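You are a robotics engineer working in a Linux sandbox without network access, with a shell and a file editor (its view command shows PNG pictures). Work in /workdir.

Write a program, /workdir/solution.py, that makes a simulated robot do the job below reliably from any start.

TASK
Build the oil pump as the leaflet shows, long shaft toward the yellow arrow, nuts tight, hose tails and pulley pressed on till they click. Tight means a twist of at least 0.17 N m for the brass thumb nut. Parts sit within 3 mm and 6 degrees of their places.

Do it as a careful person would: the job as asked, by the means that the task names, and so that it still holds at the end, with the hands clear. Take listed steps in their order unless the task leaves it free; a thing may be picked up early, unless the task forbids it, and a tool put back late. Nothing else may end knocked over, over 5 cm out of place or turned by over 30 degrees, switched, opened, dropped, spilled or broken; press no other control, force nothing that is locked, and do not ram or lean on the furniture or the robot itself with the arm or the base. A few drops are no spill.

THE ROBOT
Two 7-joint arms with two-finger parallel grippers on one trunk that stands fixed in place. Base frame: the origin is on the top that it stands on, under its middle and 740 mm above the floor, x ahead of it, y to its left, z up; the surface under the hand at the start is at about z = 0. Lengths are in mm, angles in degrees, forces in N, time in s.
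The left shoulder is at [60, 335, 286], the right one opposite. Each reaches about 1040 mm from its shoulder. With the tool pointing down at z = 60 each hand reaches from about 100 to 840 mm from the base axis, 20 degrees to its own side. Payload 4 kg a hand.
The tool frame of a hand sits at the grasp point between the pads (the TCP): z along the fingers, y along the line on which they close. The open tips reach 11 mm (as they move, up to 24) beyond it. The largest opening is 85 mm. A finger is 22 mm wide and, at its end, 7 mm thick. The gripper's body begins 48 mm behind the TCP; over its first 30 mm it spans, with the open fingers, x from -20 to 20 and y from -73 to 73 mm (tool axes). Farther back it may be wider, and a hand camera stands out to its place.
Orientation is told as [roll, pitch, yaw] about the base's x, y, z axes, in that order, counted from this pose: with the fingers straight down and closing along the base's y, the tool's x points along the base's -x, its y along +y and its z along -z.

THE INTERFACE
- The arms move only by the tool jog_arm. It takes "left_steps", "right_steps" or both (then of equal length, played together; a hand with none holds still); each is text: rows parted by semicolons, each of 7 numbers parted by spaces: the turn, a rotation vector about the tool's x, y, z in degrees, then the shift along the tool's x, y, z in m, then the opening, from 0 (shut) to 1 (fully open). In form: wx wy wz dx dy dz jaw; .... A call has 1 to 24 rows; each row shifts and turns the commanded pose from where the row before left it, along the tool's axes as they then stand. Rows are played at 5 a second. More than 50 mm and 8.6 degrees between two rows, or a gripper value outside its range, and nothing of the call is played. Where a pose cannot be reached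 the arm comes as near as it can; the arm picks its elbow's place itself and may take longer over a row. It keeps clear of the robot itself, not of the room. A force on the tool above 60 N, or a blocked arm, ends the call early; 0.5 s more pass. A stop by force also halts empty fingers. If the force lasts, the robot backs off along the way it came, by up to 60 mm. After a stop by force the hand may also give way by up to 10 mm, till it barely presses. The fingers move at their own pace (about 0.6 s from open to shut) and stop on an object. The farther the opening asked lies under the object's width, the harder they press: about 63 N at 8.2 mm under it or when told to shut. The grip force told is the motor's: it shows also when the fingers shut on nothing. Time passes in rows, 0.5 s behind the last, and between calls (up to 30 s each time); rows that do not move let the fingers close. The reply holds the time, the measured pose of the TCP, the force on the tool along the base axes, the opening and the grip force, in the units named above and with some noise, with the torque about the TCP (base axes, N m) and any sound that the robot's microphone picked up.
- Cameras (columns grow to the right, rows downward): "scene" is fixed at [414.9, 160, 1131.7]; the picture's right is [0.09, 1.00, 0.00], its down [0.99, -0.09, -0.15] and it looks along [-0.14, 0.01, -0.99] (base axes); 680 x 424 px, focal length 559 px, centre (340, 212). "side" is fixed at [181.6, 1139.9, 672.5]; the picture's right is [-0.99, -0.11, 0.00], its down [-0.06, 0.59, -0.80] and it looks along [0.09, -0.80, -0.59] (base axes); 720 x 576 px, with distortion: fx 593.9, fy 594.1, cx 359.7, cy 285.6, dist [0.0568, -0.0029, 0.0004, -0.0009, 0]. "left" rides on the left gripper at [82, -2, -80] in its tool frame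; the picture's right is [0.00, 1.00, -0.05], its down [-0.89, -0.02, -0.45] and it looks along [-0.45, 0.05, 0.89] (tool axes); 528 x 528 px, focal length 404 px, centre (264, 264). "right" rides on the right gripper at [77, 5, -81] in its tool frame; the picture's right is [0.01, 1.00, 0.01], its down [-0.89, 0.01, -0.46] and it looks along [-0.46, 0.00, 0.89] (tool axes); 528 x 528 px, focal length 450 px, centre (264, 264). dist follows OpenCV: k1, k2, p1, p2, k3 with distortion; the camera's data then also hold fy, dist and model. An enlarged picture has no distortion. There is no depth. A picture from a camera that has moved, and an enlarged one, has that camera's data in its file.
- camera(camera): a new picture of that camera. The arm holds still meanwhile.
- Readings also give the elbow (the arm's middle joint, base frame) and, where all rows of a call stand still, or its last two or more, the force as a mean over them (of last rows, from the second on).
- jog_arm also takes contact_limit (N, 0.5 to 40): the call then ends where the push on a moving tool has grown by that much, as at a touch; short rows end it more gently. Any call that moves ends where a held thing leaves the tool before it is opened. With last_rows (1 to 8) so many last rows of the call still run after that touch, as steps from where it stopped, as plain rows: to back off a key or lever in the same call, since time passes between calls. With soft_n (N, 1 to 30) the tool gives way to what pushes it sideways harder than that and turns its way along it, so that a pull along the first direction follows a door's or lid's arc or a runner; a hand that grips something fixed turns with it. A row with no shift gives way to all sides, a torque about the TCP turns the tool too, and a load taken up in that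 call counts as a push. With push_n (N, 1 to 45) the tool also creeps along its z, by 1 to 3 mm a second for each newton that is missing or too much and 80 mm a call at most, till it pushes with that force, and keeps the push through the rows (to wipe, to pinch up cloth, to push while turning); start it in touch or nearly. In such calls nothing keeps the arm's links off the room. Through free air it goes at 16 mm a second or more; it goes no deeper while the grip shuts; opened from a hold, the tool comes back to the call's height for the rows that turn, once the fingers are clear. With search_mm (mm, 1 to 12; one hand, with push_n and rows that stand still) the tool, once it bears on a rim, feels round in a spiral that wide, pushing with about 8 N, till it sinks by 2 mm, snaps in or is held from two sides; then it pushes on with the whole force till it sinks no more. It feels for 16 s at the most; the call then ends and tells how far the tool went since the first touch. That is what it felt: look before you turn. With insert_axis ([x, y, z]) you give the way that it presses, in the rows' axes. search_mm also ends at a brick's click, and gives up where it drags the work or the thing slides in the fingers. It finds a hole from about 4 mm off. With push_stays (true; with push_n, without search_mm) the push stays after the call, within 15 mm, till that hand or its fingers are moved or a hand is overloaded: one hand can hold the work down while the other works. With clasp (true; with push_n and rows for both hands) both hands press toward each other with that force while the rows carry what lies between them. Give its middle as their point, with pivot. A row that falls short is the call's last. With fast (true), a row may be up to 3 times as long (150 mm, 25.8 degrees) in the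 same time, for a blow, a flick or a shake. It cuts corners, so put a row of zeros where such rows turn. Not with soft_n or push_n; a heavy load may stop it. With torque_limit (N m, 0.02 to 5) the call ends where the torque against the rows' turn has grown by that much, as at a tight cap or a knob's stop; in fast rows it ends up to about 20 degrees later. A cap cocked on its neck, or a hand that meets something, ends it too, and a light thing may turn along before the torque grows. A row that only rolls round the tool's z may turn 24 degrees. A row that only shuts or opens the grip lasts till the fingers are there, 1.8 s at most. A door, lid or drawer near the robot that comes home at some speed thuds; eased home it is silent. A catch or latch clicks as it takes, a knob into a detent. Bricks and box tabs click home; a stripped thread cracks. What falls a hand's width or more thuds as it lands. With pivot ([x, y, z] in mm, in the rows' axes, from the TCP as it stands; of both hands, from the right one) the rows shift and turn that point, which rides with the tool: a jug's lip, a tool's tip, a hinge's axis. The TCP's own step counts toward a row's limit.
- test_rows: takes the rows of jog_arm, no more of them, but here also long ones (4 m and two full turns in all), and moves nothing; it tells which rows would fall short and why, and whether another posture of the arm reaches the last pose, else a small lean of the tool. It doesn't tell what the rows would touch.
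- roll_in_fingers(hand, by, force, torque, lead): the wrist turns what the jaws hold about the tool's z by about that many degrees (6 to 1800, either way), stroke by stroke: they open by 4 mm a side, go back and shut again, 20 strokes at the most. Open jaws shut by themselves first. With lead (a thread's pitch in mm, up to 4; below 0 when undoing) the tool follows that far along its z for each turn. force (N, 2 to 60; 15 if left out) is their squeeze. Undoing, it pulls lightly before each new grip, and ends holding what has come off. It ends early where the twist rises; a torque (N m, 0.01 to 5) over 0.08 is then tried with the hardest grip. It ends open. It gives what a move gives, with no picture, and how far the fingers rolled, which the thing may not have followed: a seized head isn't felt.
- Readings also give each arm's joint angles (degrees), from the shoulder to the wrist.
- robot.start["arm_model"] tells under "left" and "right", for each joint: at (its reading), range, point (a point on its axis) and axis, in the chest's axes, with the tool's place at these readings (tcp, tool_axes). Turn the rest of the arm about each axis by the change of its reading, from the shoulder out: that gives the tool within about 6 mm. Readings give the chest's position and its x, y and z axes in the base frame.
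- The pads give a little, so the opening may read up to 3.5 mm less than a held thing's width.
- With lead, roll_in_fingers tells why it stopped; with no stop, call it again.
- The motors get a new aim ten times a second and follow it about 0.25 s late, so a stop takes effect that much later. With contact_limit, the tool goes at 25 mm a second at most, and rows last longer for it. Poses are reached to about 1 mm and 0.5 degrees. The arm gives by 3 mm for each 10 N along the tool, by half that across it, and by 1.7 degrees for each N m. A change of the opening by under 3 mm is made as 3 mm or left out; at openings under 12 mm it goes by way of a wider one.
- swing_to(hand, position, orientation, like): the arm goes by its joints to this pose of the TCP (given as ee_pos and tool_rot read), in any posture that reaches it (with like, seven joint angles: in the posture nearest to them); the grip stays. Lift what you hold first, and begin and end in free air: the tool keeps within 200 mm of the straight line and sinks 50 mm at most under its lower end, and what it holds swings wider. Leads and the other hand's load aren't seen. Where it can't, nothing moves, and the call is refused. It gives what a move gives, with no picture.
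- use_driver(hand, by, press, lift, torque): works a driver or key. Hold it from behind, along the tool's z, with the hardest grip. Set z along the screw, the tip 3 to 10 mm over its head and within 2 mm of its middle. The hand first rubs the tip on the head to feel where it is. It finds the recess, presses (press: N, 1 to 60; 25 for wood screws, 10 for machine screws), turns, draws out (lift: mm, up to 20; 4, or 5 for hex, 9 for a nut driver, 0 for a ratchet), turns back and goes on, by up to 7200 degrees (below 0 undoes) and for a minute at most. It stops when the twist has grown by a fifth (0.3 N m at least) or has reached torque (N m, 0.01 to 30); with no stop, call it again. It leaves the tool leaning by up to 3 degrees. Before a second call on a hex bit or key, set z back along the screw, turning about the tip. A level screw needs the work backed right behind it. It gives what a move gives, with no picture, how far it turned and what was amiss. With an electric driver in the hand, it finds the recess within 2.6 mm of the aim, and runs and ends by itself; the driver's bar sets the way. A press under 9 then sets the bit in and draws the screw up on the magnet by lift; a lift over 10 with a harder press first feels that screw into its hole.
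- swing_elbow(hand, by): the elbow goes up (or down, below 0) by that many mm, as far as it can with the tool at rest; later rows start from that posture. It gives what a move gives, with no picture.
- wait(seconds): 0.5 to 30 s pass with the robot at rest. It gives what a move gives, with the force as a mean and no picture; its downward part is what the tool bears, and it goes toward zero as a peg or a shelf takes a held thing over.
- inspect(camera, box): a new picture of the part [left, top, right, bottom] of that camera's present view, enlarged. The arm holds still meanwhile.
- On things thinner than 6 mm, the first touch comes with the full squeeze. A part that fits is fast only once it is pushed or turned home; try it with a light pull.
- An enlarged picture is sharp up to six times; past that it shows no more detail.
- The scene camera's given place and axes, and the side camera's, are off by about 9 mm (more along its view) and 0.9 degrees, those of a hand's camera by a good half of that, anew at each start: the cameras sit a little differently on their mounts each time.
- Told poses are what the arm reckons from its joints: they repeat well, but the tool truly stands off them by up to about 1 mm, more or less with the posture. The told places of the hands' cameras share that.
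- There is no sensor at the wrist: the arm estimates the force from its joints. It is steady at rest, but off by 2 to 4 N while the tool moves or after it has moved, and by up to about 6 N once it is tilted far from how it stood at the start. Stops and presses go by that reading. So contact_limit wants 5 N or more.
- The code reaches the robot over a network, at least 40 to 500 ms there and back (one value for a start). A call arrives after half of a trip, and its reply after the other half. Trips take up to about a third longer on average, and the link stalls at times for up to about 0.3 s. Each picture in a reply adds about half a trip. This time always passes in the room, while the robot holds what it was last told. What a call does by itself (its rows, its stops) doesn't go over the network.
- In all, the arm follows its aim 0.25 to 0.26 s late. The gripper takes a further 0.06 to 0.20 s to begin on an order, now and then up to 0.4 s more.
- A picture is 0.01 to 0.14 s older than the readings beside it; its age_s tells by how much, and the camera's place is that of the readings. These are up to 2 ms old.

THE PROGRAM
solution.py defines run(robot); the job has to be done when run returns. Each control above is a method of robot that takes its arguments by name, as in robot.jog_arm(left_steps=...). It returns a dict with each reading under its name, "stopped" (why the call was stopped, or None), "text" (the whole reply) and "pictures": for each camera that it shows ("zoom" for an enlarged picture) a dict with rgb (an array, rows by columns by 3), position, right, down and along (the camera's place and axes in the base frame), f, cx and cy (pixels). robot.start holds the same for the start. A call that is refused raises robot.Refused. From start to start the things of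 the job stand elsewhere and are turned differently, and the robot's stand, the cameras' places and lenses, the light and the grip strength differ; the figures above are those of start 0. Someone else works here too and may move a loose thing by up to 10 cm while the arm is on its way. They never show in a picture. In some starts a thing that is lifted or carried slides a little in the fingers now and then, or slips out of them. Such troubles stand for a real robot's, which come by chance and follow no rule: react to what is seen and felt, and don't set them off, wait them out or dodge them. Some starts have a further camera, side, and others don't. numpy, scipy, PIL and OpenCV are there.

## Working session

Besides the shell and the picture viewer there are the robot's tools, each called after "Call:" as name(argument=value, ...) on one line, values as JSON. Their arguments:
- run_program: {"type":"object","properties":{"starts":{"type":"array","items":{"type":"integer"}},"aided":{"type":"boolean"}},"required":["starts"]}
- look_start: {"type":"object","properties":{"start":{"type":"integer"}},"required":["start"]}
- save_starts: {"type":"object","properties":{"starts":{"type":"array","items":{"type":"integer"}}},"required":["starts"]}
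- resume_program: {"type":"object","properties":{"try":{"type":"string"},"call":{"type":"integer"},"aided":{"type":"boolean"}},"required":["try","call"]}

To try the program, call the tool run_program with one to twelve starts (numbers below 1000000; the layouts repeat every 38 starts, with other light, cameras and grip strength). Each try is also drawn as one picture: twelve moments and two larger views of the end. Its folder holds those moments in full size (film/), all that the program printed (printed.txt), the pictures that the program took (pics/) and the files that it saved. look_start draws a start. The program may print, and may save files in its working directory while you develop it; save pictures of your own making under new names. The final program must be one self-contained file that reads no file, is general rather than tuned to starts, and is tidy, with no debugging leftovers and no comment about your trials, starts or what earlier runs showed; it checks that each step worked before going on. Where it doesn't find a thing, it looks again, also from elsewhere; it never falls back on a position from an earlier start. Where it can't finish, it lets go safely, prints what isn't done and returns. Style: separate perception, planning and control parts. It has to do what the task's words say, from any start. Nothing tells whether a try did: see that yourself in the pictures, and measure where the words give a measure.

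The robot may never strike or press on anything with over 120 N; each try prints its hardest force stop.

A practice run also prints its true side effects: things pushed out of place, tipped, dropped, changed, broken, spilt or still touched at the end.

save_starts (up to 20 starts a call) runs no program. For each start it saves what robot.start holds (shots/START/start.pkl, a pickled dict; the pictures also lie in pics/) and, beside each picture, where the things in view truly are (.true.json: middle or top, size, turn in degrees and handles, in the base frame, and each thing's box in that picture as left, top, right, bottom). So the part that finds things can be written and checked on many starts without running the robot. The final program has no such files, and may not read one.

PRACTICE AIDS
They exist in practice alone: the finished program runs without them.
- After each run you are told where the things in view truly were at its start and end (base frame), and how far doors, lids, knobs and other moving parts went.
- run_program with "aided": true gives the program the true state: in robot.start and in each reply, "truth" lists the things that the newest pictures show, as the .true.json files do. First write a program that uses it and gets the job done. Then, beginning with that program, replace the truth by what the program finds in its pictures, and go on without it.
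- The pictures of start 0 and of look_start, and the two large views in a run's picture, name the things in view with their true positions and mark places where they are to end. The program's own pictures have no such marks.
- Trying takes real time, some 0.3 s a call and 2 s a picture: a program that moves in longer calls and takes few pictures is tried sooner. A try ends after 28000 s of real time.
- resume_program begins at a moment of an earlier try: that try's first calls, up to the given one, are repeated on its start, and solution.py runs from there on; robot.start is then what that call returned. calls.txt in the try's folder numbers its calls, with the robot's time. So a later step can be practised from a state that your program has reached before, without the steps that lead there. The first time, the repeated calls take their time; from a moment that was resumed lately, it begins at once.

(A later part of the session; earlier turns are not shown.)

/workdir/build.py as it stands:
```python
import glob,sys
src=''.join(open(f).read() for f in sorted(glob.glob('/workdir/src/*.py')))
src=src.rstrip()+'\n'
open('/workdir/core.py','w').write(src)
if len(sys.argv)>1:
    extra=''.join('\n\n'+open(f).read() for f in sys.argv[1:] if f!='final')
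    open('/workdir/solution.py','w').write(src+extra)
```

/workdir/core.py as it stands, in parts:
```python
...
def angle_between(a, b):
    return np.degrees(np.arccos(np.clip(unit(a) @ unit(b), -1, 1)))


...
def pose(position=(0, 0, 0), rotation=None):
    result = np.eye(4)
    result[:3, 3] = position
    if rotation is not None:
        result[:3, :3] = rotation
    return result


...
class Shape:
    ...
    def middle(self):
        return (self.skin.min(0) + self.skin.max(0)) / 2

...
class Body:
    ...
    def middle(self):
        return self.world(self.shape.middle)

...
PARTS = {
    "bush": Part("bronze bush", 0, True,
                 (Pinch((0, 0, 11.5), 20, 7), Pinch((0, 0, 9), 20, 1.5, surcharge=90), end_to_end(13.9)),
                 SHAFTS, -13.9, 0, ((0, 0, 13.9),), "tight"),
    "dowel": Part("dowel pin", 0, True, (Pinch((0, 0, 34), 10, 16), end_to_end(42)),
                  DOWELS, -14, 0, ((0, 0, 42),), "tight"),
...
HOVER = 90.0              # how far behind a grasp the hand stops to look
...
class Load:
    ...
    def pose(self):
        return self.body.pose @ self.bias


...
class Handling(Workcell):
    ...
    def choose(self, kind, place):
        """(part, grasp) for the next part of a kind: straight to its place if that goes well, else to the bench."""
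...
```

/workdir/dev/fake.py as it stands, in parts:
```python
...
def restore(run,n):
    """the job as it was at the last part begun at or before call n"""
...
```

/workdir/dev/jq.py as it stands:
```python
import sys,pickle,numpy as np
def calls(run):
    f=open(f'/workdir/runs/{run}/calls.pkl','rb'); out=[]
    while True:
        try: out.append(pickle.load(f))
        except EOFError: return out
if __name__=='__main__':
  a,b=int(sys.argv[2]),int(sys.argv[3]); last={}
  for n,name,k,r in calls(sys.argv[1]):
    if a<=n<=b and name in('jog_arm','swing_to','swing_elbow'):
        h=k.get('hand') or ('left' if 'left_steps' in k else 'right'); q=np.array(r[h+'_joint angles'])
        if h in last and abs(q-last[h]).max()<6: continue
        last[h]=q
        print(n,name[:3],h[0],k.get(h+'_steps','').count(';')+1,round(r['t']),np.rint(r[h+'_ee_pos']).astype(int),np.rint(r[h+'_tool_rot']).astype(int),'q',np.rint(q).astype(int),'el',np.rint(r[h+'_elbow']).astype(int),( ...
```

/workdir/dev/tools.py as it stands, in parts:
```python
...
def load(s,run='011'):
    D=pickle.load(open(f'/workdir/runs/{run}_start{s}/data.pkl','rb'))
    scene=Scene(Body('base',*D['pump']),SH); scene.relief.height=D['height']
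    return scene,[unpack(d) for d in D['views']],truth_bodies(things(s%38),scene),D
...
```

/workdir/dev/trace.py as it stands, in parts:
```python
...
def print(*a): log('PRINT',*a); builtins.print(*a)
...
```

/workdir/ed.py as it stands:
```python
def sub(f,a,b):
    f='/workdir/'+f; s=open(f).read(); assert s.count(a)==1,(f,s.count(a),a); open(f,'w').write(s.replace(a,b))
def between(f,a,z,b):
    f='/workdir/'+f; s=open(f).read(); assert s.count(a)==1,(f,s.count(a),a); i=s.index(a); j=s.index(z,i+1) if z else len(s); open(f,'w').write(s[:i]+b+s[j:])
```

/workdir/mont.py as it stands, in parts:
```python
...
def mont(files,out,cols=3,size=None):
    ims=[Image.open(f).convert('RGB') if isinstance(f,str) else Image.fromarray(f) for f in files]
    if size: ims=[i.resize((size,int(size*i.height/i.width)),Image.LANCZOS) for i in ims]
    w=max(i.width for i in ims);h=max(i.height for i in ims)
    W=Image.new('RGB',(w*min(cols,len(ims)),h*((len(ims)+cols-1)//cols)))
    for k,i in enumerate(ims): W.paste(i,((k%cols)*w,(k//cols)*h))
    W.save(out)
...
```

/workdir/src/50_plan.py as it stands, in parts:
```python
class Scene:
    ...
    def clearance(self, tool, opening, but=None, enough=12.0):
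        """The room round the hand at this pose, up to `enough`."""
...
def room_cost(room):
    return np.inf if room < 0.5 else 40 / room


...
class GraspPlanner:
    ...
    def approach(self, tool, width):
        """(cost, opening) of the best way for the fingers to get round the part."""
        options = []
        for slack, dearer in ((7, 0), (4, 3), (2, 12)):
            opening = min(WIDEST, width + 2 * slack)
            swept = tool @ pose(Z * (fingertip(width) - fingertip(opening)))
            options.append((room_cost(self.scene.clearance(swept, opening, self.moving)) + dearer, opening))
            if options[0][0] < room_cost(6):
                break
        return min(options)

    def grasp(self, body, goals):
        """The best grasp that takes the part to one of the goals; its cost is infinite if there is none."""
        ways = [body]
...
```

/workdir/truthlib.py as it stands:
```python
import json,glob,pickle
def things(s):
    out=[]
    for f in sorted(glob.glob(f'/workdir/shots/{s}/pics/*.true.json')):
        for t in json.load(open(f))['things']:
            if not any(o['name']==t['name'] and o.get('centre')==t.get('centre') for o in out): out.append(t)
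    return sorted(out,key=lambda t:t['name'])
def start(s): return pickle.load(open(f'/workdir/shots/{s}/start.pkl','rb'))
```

```bash
cd /workdir/dev && python3 - <<'E'
from jq import *
for run,ns in (('025_start1059',list(range(546,553))+list(range(607,613))),('025_start1037',range(358,368)),('025_start1056',range(343,351)),('025_start1061',range(252,260))):
  print(run)
  for n,name,k,r in calls(run):
    if n in ns and name in ('jog_arm','swing_to'):
        h=k.get('hand') or ('left' if 'left_steps' in k else 'right')
        print(n,h[0],r[h+'_ee_pos'],r[h+'_tool_rot'],r[h+'_joint angles'],r[h+'_force'],r[h+'_opening'],(r['stopped'] or '')[:200])
E
cat ../src/60_arm.py
```

```text
025_start1059
546 l [416.9, -192.0, 186.8] [-0.2, 51.1, 137.9] [64.3, 32.4, 0.9, 113.4, -49.1, -22.0, 32.7] [-0.3, 0.2, 0.7] 26.8 
547 l [416.4, -191.5, 77.6] [-0.1, 51.2, 138.0] [58.2, 47.7, -7.7, 115.5, -33.9, -38.5, 18.5] [-0.6, 0.2, 2.1] 26.8 
549 l [437.8, -209.2, 56.1] [0.0, 50.7, 138.1] [57.3, 51.6, -7.0, 109.9, -32.9, -36.2, 19.1] [-0.1, 0.0, 4.1] 26.8 
550 l [438.3, -209.7, 55.9] [-0.2, 50.8, 137.9] [57.3, 51.7, -7.0, 109.9, -32.7, -36.4, 19.1] [0.4, -1.1, 1.8] 26.8 stopped in row 2 (left hand): the force on the tool changed by as much as was asked; the commanded pose now lies on the row's line, as far along as the tool got
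551 l [438.1, -210.1, 55.9] [-0.1, 50.8, 137.8] [57.3, 51.7, -7.0, 109.9, -32.6, -36.3, 19.1] [0.6, -1.2, 1.5] 26.8 
552 l [417.1, -191.5, 76.9] [-0.2, 51.0, 137.8] [58.4, 47.7, -7.4, 115.3, -33.8, -38.1, 18.5] [0.2, 0.6, 0.7] 26.8 
607 l [416.3, -191.9, 78.4] [-0.4, 51.0, 137.5] [66.0, 46.9, 3.3, 115.6, -27.7, -34.1, 7.9] [0.2, 0.8, 0.6] 26.4 
609 l [438.1, -209.7, 56.5] [0.1, 51.1, 137.9] [64.0, 51.2, 3.0, 110.4, -26.0, -33.2, 7.4] [-0.9, -0.2, 7.3] 26.4 
610 l [439.8, -210.4, 54.9] [-0.1, 51.1, 137.7] [63.9, 51.5, 3.0, 110.1, -25.7, -33.2, 7.5] [0.9, -0.8, 2.1] 26.4 stopped in row 2 (left hand): the force on the tool changed by as much as was asked; the commanded pose now lies on the row's line, as far along as the tool got
611 l [440.3, -210.5, 55.7] [0.4, 51.5, 138.3] [63.7, 51.6, 2.8, 110.3, -25.6, -33.9, 7.0] [1.9, -0.5, 4.4] 26.4 
612 l [416.1, -190.8, 75.3] [0.2, 52.1, 138.3] [65.6, 47.9, 2.6, 116.4, -27.1, -37.0, 6.6] [-1.0, 0.9, -0.1] 26.4 
025_start1037
358 r [209.8, -589.5, 370.1] [-0.1, 0.3, -160.0] [-58.0, -1.9, 2.5, 96.8, -0.2, 85.2, 80.5] [4.0, 0.6, -0.7] 31.6 
359 l [275.0, -337.7, 115.7] [0.2, -0.2, 134.8] [68.1, 68.6, -20.2, 26.2, 18.5, 86.7, -31.7] [-0.1, 0.2, 2.3] 37.6 
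361 l [277.1, -336.8, 80.2] [0.2, -0.2, 134.9] [67.4, 69.8, -19.9, 30.2, 18.5, 81.7, -32.1] [-0.2, 1.4, 2.6] 37.6 
362 l [276.7, -337.3, 25.3] [0.2, -0.2, 134.8] [66.8, 73.1, -21.1, 33.4, 20.5, 75.7, -33.3] [-1.3, 0.0, 2.7] 37.6 
363 l [276.8, -337.3, 24.9] [0.3, -0.2, 134.8] [66.7, 73.1, -21.1, 33.5, 20.5, 75.6, -33.3] [-1.2, 0.1, 2.7] 0.0 
364 l [276.8, -337.3, 24.8] [0.3, -0.2, 134.8] [66.7, 73.1, -21.1, 33.5, 20.5, 75.6, -33.3] [-1.2, 0.1, 2.6] 38.0 
365 l [277.1, -336.9, 115.0] [0.3, -0.2, 134.8] [67.7, 68.6, -21.0, 26.5, 19.2, 86.5, -31.7] [-0.7, -0.4, 1.1] 38.0 
366 l [275.8, -335.5, 208.1] [0.2, 0.4, 134.9] [71.6, 71.0, -19.0, 2.4, 18.8, 106.3, -27.4] [1.8, -0.4, -0.1] 85.2 
367 l [312.5, -296.9, 280.8] [-0.1, 19.5, 55.9] [60.6, 47.2, 1.6, 42.6, -18.9, 81.9, 65.9] [-0.8, 0.1, 0.6] 85.2 
025_start1056
343 r [225.4, 70.2, 114.7] [-0.1, 0.1, 179.8] [59.1, 31.1, -11.9, 105.0, 8.7, 44.6, -75.7] [-0.5, -0.1, -0.8] 38.4 
345 r [224.3, 68.8, 79.7] [-0.1, 0.1, 179.8] [60.0, 34.7, -10.7, 107.2, 9.7, 38.9, -76.6] [0.5, -0.3, -0.9] 38.4 
346 r [224.9, 68.8, 24.1] [-0.1, 0.0, 179.8] [61.5, 41.1, -8.5, 109.1, 11.1, 30.5, -77.8] [0.2, 1.4, -0.3] 38.4 
347 r [224.9, 68.8, 24.3] [-0.1, 0.0, 179.8] [61.5, 41.0, -8.5, 109.1, 11.1, 30.5, -77.8] [0.3, 1.5, -0.2] 0.0 
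348 r [224.9, 68.8, 24.2] [-0.1, 0.0, -179.7] [61.4, 41.1, -8.7, 109.1, 11.2, 30.5, -77.4] [0.4, 1.4, -0.3] 38.1 
349 r [224.9, 69.4, 115.0] [-0.2, 0.1, -179.7] [58.4, 31.1, -12.9, 105.1, 9.5, 44.6, -76.0] [-0.6, 2.5, -2.7] 38.1 
350 r [182.4, 56.1, 254.8] [-0.2, 24.0, -155.5] [72.9, 9.8, -17.7, 112.0, 31.7, 52.5, -83.9] [0.2, 1.4, -1.4] 84.8 
025_start1061
252 r [303.6, 248.8, 118.7] [0.0, -0.2, -134.7] [64.1, 53.2, -6.8, 57.8, 5.7, 69.6, -24.9] [-0.1, -1.4, 0.6] 38.9 
254 r [304.7, 248.6, 83.2] [0.0, -0.3, -134.7] [64.1, 55.5, -6.6, 59.9, 5.9, 65.2, -25.1] [-1.8, -1.0, 0.1] 38.9 
255 r [304.9, 248.3, 28.1] [0.0, -0.2, -135.2] [64.2, 59.4, -6.2, 62.2, 6.1, 58.9, -25.7] [0.8, -1.5, 1.7] 38.9 
256 r [305.0, 248.2, 27.9] [0.0, -0.2, -135.2] [64.2, 59.4, -6.2, 62.3, 6.1, 58.8, -25.7] [0.3, -1.5, 1.6] 0.0 
257 r [305.0, 248.2, 27.9] [0.0, -0.2, -135.2] [64.2, 59.4, -6.2, 62.3, 6.1, 58.8, -25.7] [0.5, -1.5, 1.5] 38.9 
258 r [304.4, 248.7, 118.8] [0.0, -0.2, -135.2] [64.1, 53.2, -6.6, 57.8, 5.6, 69.5, -25.3] [-0.6, -0.4, 0.4] 38.9 
259 r [304.3, 248.5, 284.5] [-0.2, 0.0, -135.2] [64.9, 48.6, -6.7, 36.2, 4.8, 95.2, -24.2] [-1.5, -0.4, 0.8] 85.3 
# ======================================================================================
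# Control
# ======================================================================================

class Setback(Exception):
    """A step did not work out and has to be tried anew."""


class Dropped(Setback):
    """The part has left the fingers."""

    def __init__(self, body):
        super().__init__(f"the {PARTS[body.kind].name} slipped out of the fingers")
        self.body = body


@dataclass
class Load:
    """A part in the fingers."""
    body: Body                # in the tool's frame, as the camera sees it
    bias: np.ndarray          # from there to where it truly is
    width: float

    @property
    def pose(self):
        return self.body.pose @ self.bias


class Arm:
    """One arm with its gripper and camera."""

    def __init__(self, robot, hand):
        self.robot, self.hand = robot, hand
        self.kinematics = Kinematics(robot.start, hand)
        self.jaw, self.load, self.clicks = WIDEST, None, 0
        self._read(robot.start)
        self.aim = self.pose      # the commanded pose, from which the tool hangs as on a spring
        self.correction = np.eye(4)
        self.lens = View(robot.start["pictures"][hand])
        self.mount = inverse(self.pose) @ self.lens.told
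        self.lens.usable = ~self.lens.cover([self.fingers()], 4)
        self.pump_pose = None     # where this arm reckons the pump to be
        self.shunned = []         # tool poses that did not work

    def _read(self, reply):
        rotation = Rotation.from_euler("xyz", reply[f"{self.hand}_tool_rot"], degrees=True).as_matrix()
        self.pose = pose(reply[f"{self.hand}_ee_pos"], rotation @ TOOL_DOWN)
        self.joints = np.array(reply[f"{self.hand}_joint angles"], float)
        self.force = np.array(reply[f"{self.hand}_force"], float)
        self.opening = float(reply[f"{self.hand}_opening"])
        self.stopped = reply["stopped"]
        self.clicks += any(sound in reply["text"].partition("heard:")[2] for sound in ("snap", "click"))

    def call(self, control, path=(), **arguments):
        """Gives an order that moves the aim along a path, and notices if the part in the fingers gets lost."""
        self._read(getattr(self.robot, control)(**arguments))
        if self.stopped:
            self.aim = nearest_on(path, self.pose) if "line" in self.stopped else self.pose
            if gap(self.aim, self.pose)[0] > 2 + np.linalg.norm(self.force) / 3:
                self.aim = self.pose
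        elif path:
            self.aim = path[-1]
        if self.load and self.opening < self.load.width - 2.5:
            load, self.load = self.load, None
            self.grip(0)
            if self.opening < 3:
                raise Dropped(load.body.at(self.pose @ load.pose))
            self.load = Load(load.body, load.bias, self.opening)

    def play(self, poses, **options):
        """Aims at one tool pose after the other, one to a row.  Tells whether all rows were played."""
        for k in range(0, len(poses), 24):
            path, rows = [self.aim] + poses[k:k + 24], []
            for a, b in itertools.pairwise(path):
                step = inverse(a) @ b
                numbers = (*turn_vector(step[:3, :3]), *step[:3, 3] / 1000, self.jaw / WIDEST)
                rows.append(" ".join(f"{number:.6f}" for number in numbers))
            self.call("jog_arm", path, **{f"{self.hand}_steps": "; ".join(rows)}, **options)
            if self.stopped or max(gap(self.pose, self.aim)) > 15:
                return False
        return True

    def reckon(self):
        """In free air the tool is at its aim but for a little play; this keeps the two from drifting apart."""
        self.aim = blend(self.aim, self.pose, 0.4 if max(gap(self.aim, self.pose)) < 1.5 else 1.0)

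    def move(self, goal, step=ROW_MM):
        self.play(straight(self.aim, goal, step) + [goal])
        self.reckon()

    def approach(self, goal, step, force):
        """Moves toward a pose until a touch of this force.  Tells whether it got there."""
        return self.play(straight(self.aim, goal, step), contact_limit=force) and gap(self.pose, goal)[0] < 2.5

    def rest(self):
        self.call("wait", seconds=0.5)

    def swing(self, goal):
        """Goes to a pose joint by joint, which also sets the elbow upright.  Tells whether it could."""
        angles = Rotation.from_matrix(goal[:3, :3] @ TOOL_DOWN).as_euler("xyz", degrees=True)
        try:
            self.call("swing_to", [self.aim, goal], hand=self.hand, position=goal[:3, 3].round(2).tolist(),
                      orientation=angles.round(2).tolist(), like=self.kinematics.posture(goal).round(1).tolist())
        except self.robot.Refused:
            return False
        return not self.stopped

    def travel(self, route):
        """Follows a route: by rows, or by swings if rows would tip the elbow over.  Tells whether it arrived."""
        goal, height = route.goal, route.height
        path = transit(self.kinematics, self.joints, self.aim, goal, height, route.tuck)
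        if not self.kinematics.keeps_elbow_up(self.joints, path):
            height += 40
            if self.pose[2, 3] < height - 5:
                self.move(raised(self.pose, height))
            for waypoint in swing_stages(self.kinematics, self.joints, path, height):
                if not self.swing(waypoint):
                    break
            path = transit(self.kinematics, self.joints, self.aim, goal, height,
                           route.tuck * (gap(self.pose, raised(goal, height))[0] > 100))
        arrived = self.play(path + [goal])
        self.reckon()
        if arrived and max(gap(self.aim, goal)) > 2:
            self.move(goal, 12)
        return gap(self.pose, goal)[0] < 5

    def grip(self, opening):
        self.jaw = float(np.clip(opening, 0, WIDEST))
        self.play([self.aim])

    def rise(self, distance):
        self.move(shifted(self.pose, distance * Z), 20)

    def relax(self):
        """Takes all force off the tool."""
        if max(gap(self.aim, self.pose)) > 1:
            self.play(straight(self.aim, self.pose, 8))

    def wiggle(self, centre, radius, swing):
        """Bears down lightly while the tool circles, and swings to and fro about a point."""
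        start = shifted(self.aim, Z * (self.pose[2, 3] - self.aim[2, 3]))
        tools = [shifted(spun(start, centre, swing * np.sin(2 * phase)), radius * np.sin(phase) * level(344 * phase))
                 for phase in np.linspace(0, np.pi, 24)]
        self.play([bearing_down(self.kinematics, tool, 3) for tool in tools])
        self.relax()

    def press(self, force, done):
        """Presses straight down ever harder, up to this force, until `done()`; then eases off."""
        self.relax()
        start, idle, trim = self.pose, self.force, np.zeros(3)
        for _ in range(20):
            push, moved = self.force - idle, (self.pose - start)[:3, 3]
            if done() or push[2] > force or np.linalg.norm(self.force) > 52:
                break
            trim += (0.4 * (push - np.clip(push, -1, 1)) - 0.5 * moved) * (1, 1, 0)
            lead = self.pose[2, 3] - self.aim[2, 3] + min(4.0, 1.2 + (force - push[2]) / 3)
            self.play([bearing_down(self.kinematics, shifted(start, trim + moved * Z), lead)] * 2)
        self.relax()

    def roll(self, angle, step=ROW_DEGREES, **options):
        """Turns the tool about its own axis.  Tells whether it got all the way."""
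        angles = np.linspace(0, angle, 1 + int(np.ceil(abs(angle) / step)))[1:]
        return self.play([self.aim @ pose(rotation=turn(Z * part)) for part in angles], **options)

    def fingers(self):
        return gripper(self.pose, self.opening, whole=False)

    def held(self):
        return self.load.body.at(self.pose @ self.load.pose)

    def let_go(self):
        """Opens the fingers, and lifts them clear of the part."""
        top = self.held().skin[:, 2].max()
        self.relax()
        self.load = None
        self.grip(self.opening + 8)
        self.rise(max(45, top + 15 - self.fingers().skin[:, 2].min()))

    def look(self, point=None, radius=None):
        """A new view from the hand: the whole picture, or enlarged round a point."""
        if point is None:
            return View(self.robot.camera(camera=self.hand)["pictures"][self.hand], self.correction)
        lens = self.lens.seen_from(self.pose @ self.mount @ self.correction)
        size = min(lens.usable.shape)
        half = int(np.clip(radius * lens.pixels_per_mm(point), size / 12, size / 2))
        u, v = np.clip(lens.project(point), half, size - half).astype(int).tolist()
        return self._enlarged([u - half, v - half, u + half, v + half])

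    def close_up(self, point, radius):
        """An enlarged view round a point, with the fingers marked as of no use."""
        view = self.look(point, radius)
        view.usable &= ~view.cover([self.fingers()])
        return view

    def look_sharply(self):
        """The whole picture at twice the detail."""
        size = min(self.lens.usable.shape)
        side = size * 6 // 11
        corners = itertools.product((0, size - side), repeat=2)
        tiles = [self._enlarged([u, v, u + side, v + side]) for u, v in corners]
        return stitched(self.look(), tiles)

    def _enlarged(self, box):
        return View(self.robot.inspect(camera=self.hand, box=box)["pictures"]["zoom"], self.correction)

    def spheres(self):
        return self.kinematics.spheres(self.joints)

    def distrust(self, tool):
        """The cost of a pose near which things have gone wrong."""
        return 40 * sum(d < 20 and a < 35 for d, a in (gap(tool, shunned) for shunned in self.shunned))

    def reluctance(self, tool):
        """The cost of bringing this hand to a pose from where it is."""
        return self.distrust(tool) + abs(self.kinematics.posture(tool) - self.joints).max() / 40
```

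```bash
cd /workdir && grep -n "def gripper" -B32 -A22 src/15_parts.py; cat dev/fake.py | head -70
```

```text
202-                       SHAFTS[1:], -13, CASE_TOP - 13, ((0, 0, 45.9),), "loose"),
203-    "cover": Part("pump cover", 360, False,
204-                  (Pinch((0, 0, 19), 61.8, 12, (1, 0, 0), 45, 45),
205-                   Pinch((-18, 0, 20), 25.8, 14, (0, 1, 0), 30, 60, 40)),
206-                  ((0, 0),), CASE_TOP, 73, ((-18, 0, 25.8),), "loose"),
207-    "nut": Part("brass thumb nut", 0, False,
208-                (Pinch((0, 0, 16), 25, 9), Pinch((0, 0, 3), 15.6, 8.5, shoulder=12.5, surcharge=15), end_to_end(20.9)),
209-                STUDS, COVER_TOP, STUD_TOP, ((0, 0, 20.9),), "thread"),
210-    "hose tail": Part("hose tail", 60, False,
211-                      (Pinch((0, 0, 34), 12.9, 21, shoulder=10),
212-                       Pinch((0, 0, 15.5), 18.5, -np.inf, most_tilt=40, surcharge=30),
213-                       Pinch((0, 0, 3.5), 18.5, -np.inf, most_tilt=10, surcharge=60), end_to_end(42.4)),
214-                      PORTS, PORT_TOP - 11, PORT_TOP, ((0, 0, 42.4),), "snap"),
215-    "pulley": Part("belt pulley", 0, True, (Pinch((0, 0, 8), 48, 1), end_to_end(16)),
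216-                   SHAFTS[:1], 61, 73, ((0, 0, 16),), "snap"),
217-}
218-
219-# The tilts at which things come to rest.
220-USUAL_TILTS = dict.fromkeys(["block", *PARTS], (0,)) | {"hose tail": (96,)}
221-ODD_TILTS = {"bush": (90,), "dowel": (90,), "long gear": (40, 90, 108), "short gear": (40, 90), "cover": (180,),
222-             "nut": (63, 90, 180), "hose tail": (0, 72), "pulley": (90,)}
223-
224-WIDEST = 85.0
225-PAD_HALF, PAD_CORNER = 11.0, 4.0
226-
227-
228-def fingertip(opening):
229-    """How far the fingertips reach beyond the TCP: they swing on parallel links."""
230-    return np.sqrt(57.15 ** 2 - (opening / 2 - 4.9) ** 2) - 32
231-
232-
233-@functools.cache
234:def gripper_shape(opening, whole):
235-    """The fingers and their links in the tool frame; the whole hand has its body and cameras too."""
236-    shape, tip, inner = Shape(6.0), fingertip(opening), opening / 2
237-    boxes = []
238-    if whole:
239-        shape.solid(rectangle(20, max(66, inner + 34), tip - 86), rectangle(20, inner + 34, tip - 50))
240-        shape.loop(rectangle(20, inner + 34, tip - 50))
241-        boxes = [(0, 0, 20, max(66, inner + 34), -95, tip - 86), (0, 0, 42, 42, -200, -80), (-44, 0, 12, 17, -126, -82),
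242-                 (82, 0, 22, 21, -120, -74), (40, 0, 40, 45, -180, -130)]
243-    for side in (1, -1):
244-        for half, thick, low, high in ((PAD_HALF, 7, 0, 6.5), (PAD_HALF, 13.5, 6.5, 40), (14, 32, 40, 60)):
245-            boxes.append((0, side * (inner + thick / 2), half, thick / 2, tip - high, tip - low))
246-    for x, y, half_x, half_y, back, front in boxes:
247-        shape.prism(rectangle(half_x, half_y, back) + (x, y, 0), front)
248-        shape.loop(rectangle(half_x, half_y, front) + (x, y, 0))
249-    return shape
250-
251-
252:def gripper(tool, opening, whole=True):
253-    return Body("gripper", tool, shape=gripper_shape(round(opening), whole))
254-
255-
256-def pads_shape(opening):
257-    """The edges of the finger pads that a hand's own camera sees."""
258-    shape, tip = Shape(0.7), fingertip(opening)
259-    for side in (1, -1):
260-        face, rubber, back = side * (opening / 2 + np.array([0, 1.55, 6.6]))
261-        shape.prism(rectangle(PAD_HALF, 3.3, tip - 38) + Y * (face + back) / 2, tip - PAD_CORNER)
262-        for x, y in ((PAD_HALF, face), (PAD_HALF, rubber), (PAD_HALF, back), (-PAD_HALF, face)):
263-            shape.line((x, y, tip - 34), (x, y, tip - 5))
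264-        shape.line((10.28, face, tip - 1.71), (10.28, back, tip - 1.71))
265-        shape.line((PAD_HALF, back, tip - 38), (PAD_HALF, face, tip - 38), (-PAD_HALF, face, tip - 38))
266-    return shape
267-
268-
269-def mast():
270-    """The foot and the pole of the robot's camera mast."""
271-    foot, pole = Shape(), Shape(10.0)
272-    foot.revolve([(54, -12), (54, 6), (49, 6), (49, 55), (35, 62), (35, 84)])
273-    foot.prism(rectangle(96, 26, 84) - 28 * X, 110)
274-    foot.loop(rectangle(96, 26, 110) - 28 * X)
# kinematic stand-in: exercises planning code offline
import sys; sys.path.insert(0,'/workdir'); sys.path.insert(0,'/workdir/dev')
from tools import *
from truthlib import *
class R0:
    Refused=KeyError
    def __init__(s,n): s.start=start(n)
if __name__=='__main__':
  for n in range(38):
    t=time.time(); c=Workcell(R0(n))
    try: c.find_pump()
    except AttributeError: print(n,'needs look'); continue
    o=[]
    for a in c.arms.values():
        tp=touch_pose(c.scene,a.kinematics,8.)
        ps=calibration_poses(c.scene,a.kinematics)
        o.append((None if tp is None else round(angle_between(tp[:3,2],-Z)),[(round(float(reach_cost(a.kinematics,p)),0),round(c.scene.crowding(a.kinematics,a.kinematics.posture(p)))) for p in ps]))
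    print(n,c.scene.pump.pose[:2,3],o,round(time.time()-t,1))
def staged(s):
    c=Assembly(R0(s)); scene,V,T,D=load(s); c.scene=scene; scene.loose=T
    for v in V:
        bare,top=bare_bench(v,scene.relief.likely_bench(scene.bench)); scene.relief.widen(v,top,scene.bench); scene.relief.carve(v,bare|v.cover([scene.pump]+T,12)&v.usable,scene.bench,2)
    for a in c.arms.values(): a.pump_pose=scene.pump.pose
    c.search=lambda *a:None; c.V=V
    return c
def B(t): return Body(t[0],t[1],t[2],t[3])
def put_state(c,S):
    sc=c.scene=Scene(B(S['pump']),[a.kinematics.shoulder for a in c.arms.values()]) if c.scene is None else c.scene
    sc.pump=B(S['pump']); sc.loose=[B(t) for t in S['loose']]; sc.upset=set(S['upset']); sc.fitted={}
    for (k,p),f in S['fitted'].items(): sc.build_in(k,p,sc.seat(k,p,yaw=heading(f[:,0])))
def restore(run,n):
    """the job as it was at the last part begun at or before call n"""
    d=f'/workdir/runs/{run}/'; r=R0.__new__(R0); r.start=pickle.load(open(d+'start.pkl','rb')); c=Assembly(r)
    f=[f for f in sorted(glob.glob(d+'s[0-9]*.pkl'),key=num) if num(f)<=n][-1]; S=pickle.load(open(f,'rb'))
    if 'centre' in S: c.scene=Scene(Body('base',S['centre'],.96),[a.kinematics.shoulder for a in c.arms.values()])
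    else:
        for a in c.arms.values(): a.move=lambda *x:None; a.look=lambda a=a:a.lens
        c.find_pump(r.start['pictures'])
    put_state(c,S); c.scene.relief.height=S['height'].astype(float); c.scene.relief.bench=S['bench']
    for h,v in S['arms'].items(): vars(c.arms[h]).update(v); c.arms[h].aim=c.arms[h].pose
    c.last_used=c.arms[S['last']]; c.search=lambda *a:None
    return c
def num(f): return int(f.split('/')[-1][1:].split('_')[0])
def kept(run,tag): return [(num(f),pickle.load(open(f,'rb'))) for f in sorted(glob.glob(f'/workdir/runs/{run}/k*_{tag}.pkl'),key=num)]
```

View /workdir/runs/025_start1059/film.png

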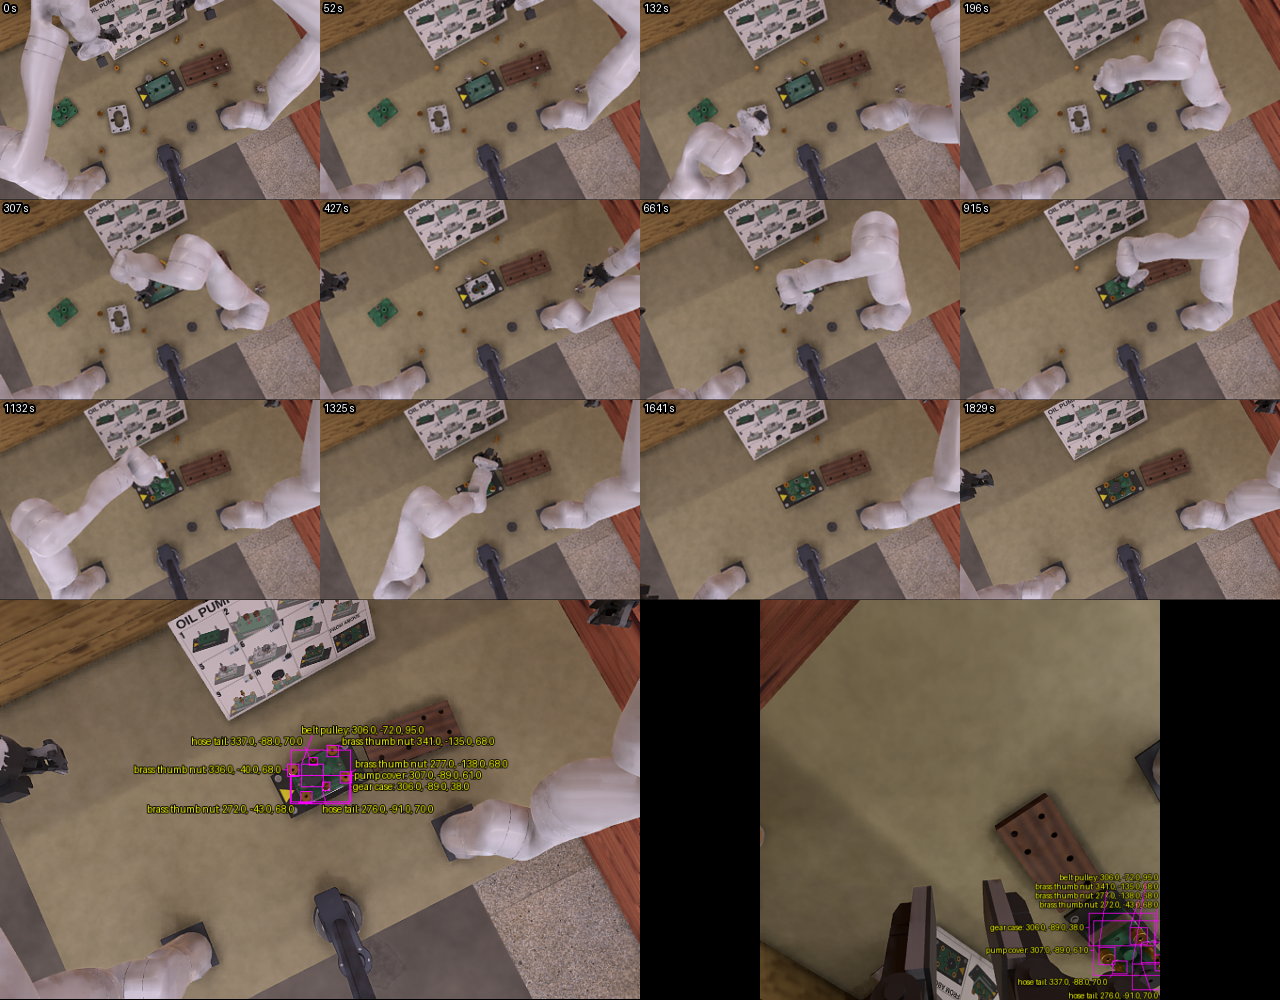

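```bash
cd /workdir && export OMP_NUM_THREADS=1 && python3 - <<'E'
from ed import *
sub('src/50_plan.py','''            if options[0][0] < room_cost(6):
                break
        return min(options)
''','''            if options[0][0] < room_cost(6):
                break
        cost, opening = min(options)
        way_in = (self.scene.clearance(tool @ pose(-back * Z), opening, self.moving, 1.0) for back in (30, 60, HOVER))
        return cost + 150 * (np.isfinite(cost) and min(way_in) < 0.5), opening
''')
E
python3 build.py && cat dev/q10.py && cd dev && time python3 q10.py 025_start1059 543 "hose tail"
```

```text
from fake import *
run,n,kind=sys.argv[1],int(sys.argv[2]),sys.argv[3]
c=restore(run,n); d=dict(kept(run,'loose')+kept(run,'watch'))[n]; put_state(c,d)
b=[b for b in c.scene.loose if b.kind==kind][0]; print(b.middle,angle_between(b.axis,Z))
P=GraspPlanner(c.scene,c.ready_arms,b,PARTS[kind].places[-1])
for tool,w,cost in pinch_poses(b,(-9,9,12),100):
    if abs(tool[2,1])>0.01: continue
    print('tilt %.0f camz %.1f skew %.0f'%(angle_between(tool[:3,2],-Z),tool[2,0],angle_between(tool[:3,2],-b.axis)),round(cost,1),P.approach(tool,w),[(round(reach_cost(a.kinematics,tool),0),round(P.destination(a,b,tool,w,P.bench_goals)[0],0)) for a in c.ready_arms])Traceback (most recent call last):
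  File "/workdir/dev/q10.py", line 3, in <module>
    c=restore(run,n); d=dict(kept(run,'loose')+kept(run,'watch'))[n]; put_state(c,d)
                        ~~~~~~~~~~~~~~~~~~~~~~~~~~~~~~~~~~~~~~~~~^^^
KeyError: 543

real	0m2.078s
user	0m1.859s
sys	0m0.110s
```

```bash
cd /workdir && cat truthlib.py mont.py | head -50; cat shots/5/pics/*scene*.true.json | head -c 1500; ls shots/5 shots/5/pics
```

```text
import json,glob,pickle
def things(s):
    out=[]
    for f in sorted(glob.glob(f'/workdir/shots/{s}/pics/*.true.json')):
        for t in json.load(open(f))['things']:
            if not any(o['name']==t['name'] and o.get('centre')==t.get('centre') for o in out): out.append(t)
    return sorted(out,key=lambda t:t['name'])
def start(s): return pickle.load(open(f'/workdir/shots/{s}/start.pkl','rb'))
import sys
from PIL import Image
def mont(files,out,cols=3,size=None):
    ims=[Image.open(f).convert('RGB') if isinstance(f,str) else Image.fromarray(f) for f in files]
    if size: ims=[i.resize((size,int(size*i.height/i.width)),Image.LANCZOS) for i in ims]
    w=max(i.width for i in ims);h=max(i.height for i in ims)
    W=Image.new('RGB',(w*min(cols,len(ims)),h*((len(ims)+cols-1)//cols)))
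    for k,i in enumerate(ims): W.paste(i,((k%cols)*w,(k//cols)*h))
    W.save(out)
if __name__=='__main__':
    mont(sys.argv[4:],sys.argv[1],int(sys.argv[2]),int(sys.argv[3]))
{"time_s": 0.0, "things": [{"name": "gear case", "centre": [70.0, -174.0, 8.0], "size": [120.0, 88.0, 20.0], "yaw": -11.0, "tilt": 0, "foot_top_z": [-2.0, 18.0], "handles": [[100.0, -145.0, 8.0]], "box": [212, 170, 236, 204]}, {"name": "pump cover", "centre": [132.0, 164.0, 11.0], "size": [120.0, 88.0, 26.0], "yaw": 32.0, "tilt": 0, "foot_top_z": [-2.0, 23.0], "box": [189, 47, 240, 94]}, {"name": "long shaft gear", "centre": [475.0, -156.0, 40.0], "size": [42.0, 41.0, 85.0], "yaw": -31.0, "tilt": 0, "foot_top_z": [-2.0, 83.0], "box": [352, 139, 367, 157]}, {"name": "short shaft gear", "centre": [677.0, -286.0, 20.0], "size": [42.0, 41.0, 45.0], "yaw": 143.0, "tilt": 0, "foot_top_z": [-2.0, 43.0], "box": [436, 170, 452, 186]}, {"name": "bronze bush", "centre": [182.0, -226.0, 5.0], "size": [20.0, 20.0, 14.0], "yaw": 140.0, "tilt": 0, "foot_top_z": [-2.0, 11.0], "box": [254, 193, 262, 201]}, {"name": "dowel pin", "centre": [675.0, -456.0, 24.0], "size": [10.0, 10.0, 41.0], "yaw": -154.0, "tilt": 0, "foot_top_z": [4.0, 45.0]}, {"name": "bronze bush", "centre": [498.0, -533.0, 5.0], "size": [20.0, 20.0, 14.0], "yaw": -32.0, "tilt": 0, "foot_top_z": [-2.0, 11.0], "box": [397, 280, 405, 288]}, {"name": "dowel pin", "centre": [713.0, -479.0, 24.0], "size": [10.0, 10.0, 41.0], "yaw": -61.0, "tilt": 0, "foot_top_z": [4.0, 45.0]}, {"name": "hose tail", "centre": [751.0, -284.0, 6.0], "size": [17.0, 19.0, 42.0], "yaw": -166.0, "tilt": 96, "foot_top_z": [-4.0, 16.0], "box": [462, 168, 47shots/5:
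pics
start.pkl

shots/5/pics:
000_left.json
000_left.png
000_left.true.json
000_right.json
000_right.png
000_right.true.json
000_scene.json
000_scene.png
000_scene.true.json
000_side.json
000_side.png
000_side.true.json
```

```bash
cd /workdir/dev && export OMP_NUM_THREADS=1 && cat > q16.py <<'E'
from fake import *
# what is chosen now at a saved moment
run,n,kind=sys.argv[1],int(sys.argv[2]),sys.argv[3]
c=restore(run,n); t=time.time()
place=[p for p in PARTS[kind].places if (kind,p) not in c.scene.fitted][0]
b,g=c.choose(kind,place)
print(b.middle.round(),g.arm.hand,round(g.cost),g.direct,'tilt',round(angle_between(g.tool[:3,2],-Z)),[round(c.scene.clearance(g.tool@pose(-k*Z),g.opening,b),1) for k in (0,30,60,90)],round(time.time()-t,1),'s')
E
python3 q16.py 025_start1059 543 "hose tail"; python3 q16.py 025_start1059 605 "hose tail"
cd .. && python3 - <<'E'
import json,glob,numpy as np,cv2
from PIL import Image
from mont import mont
out=[]
for s in range(0,100):
    best=None
    for f in glob.glob(f'shots/{s}/pics/*.true.json'):
        for t in json.load(open(f))['things']:
            if 'leaflet' in t['name'] and 'box' in t:
                c=json.load(open(f.replace('.true','')))
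                im=np.array(Image.open(f.replace('.true.json','.png')).convert('RGB'))
                l,tp,r,b=t['box']
                if l>1 and tp>1 and r<im.shape[1]-2 and b<im.shape[0]-2:
                    a=(r-l)*(b-tp)
                    if best is None or a>best[0]: best=(a,im[tp:b,l:r],s)
    if best: out.append(best)
out.sort(key=lambda o:-o[0]); print([(o[2],o[0]) for o in out[:12]])
mont([cv2.resize(o[1],(400,330),interpolation=cv2.INTER_CUBIC) for o in out[:12]],'v/a.png',4)
E
```

```text
[ 488. -255.    5.] left 105 True tilt 36 [12.0, 12.0, 12.0, 12.0] 4.3 s
[ 488. -256.    6.] left 133 True tilt 36 [12.0, 12.0, 12.0, 12.0] 5.2 s
[(23, 129890), (68, 111112), (84, 97012), (64, 88290), (8, 82890), (72, 80316), (28, 79344), (50, 79230), (60, 78406), (38, 78384), (7, 76540), (66, 76245)]
```

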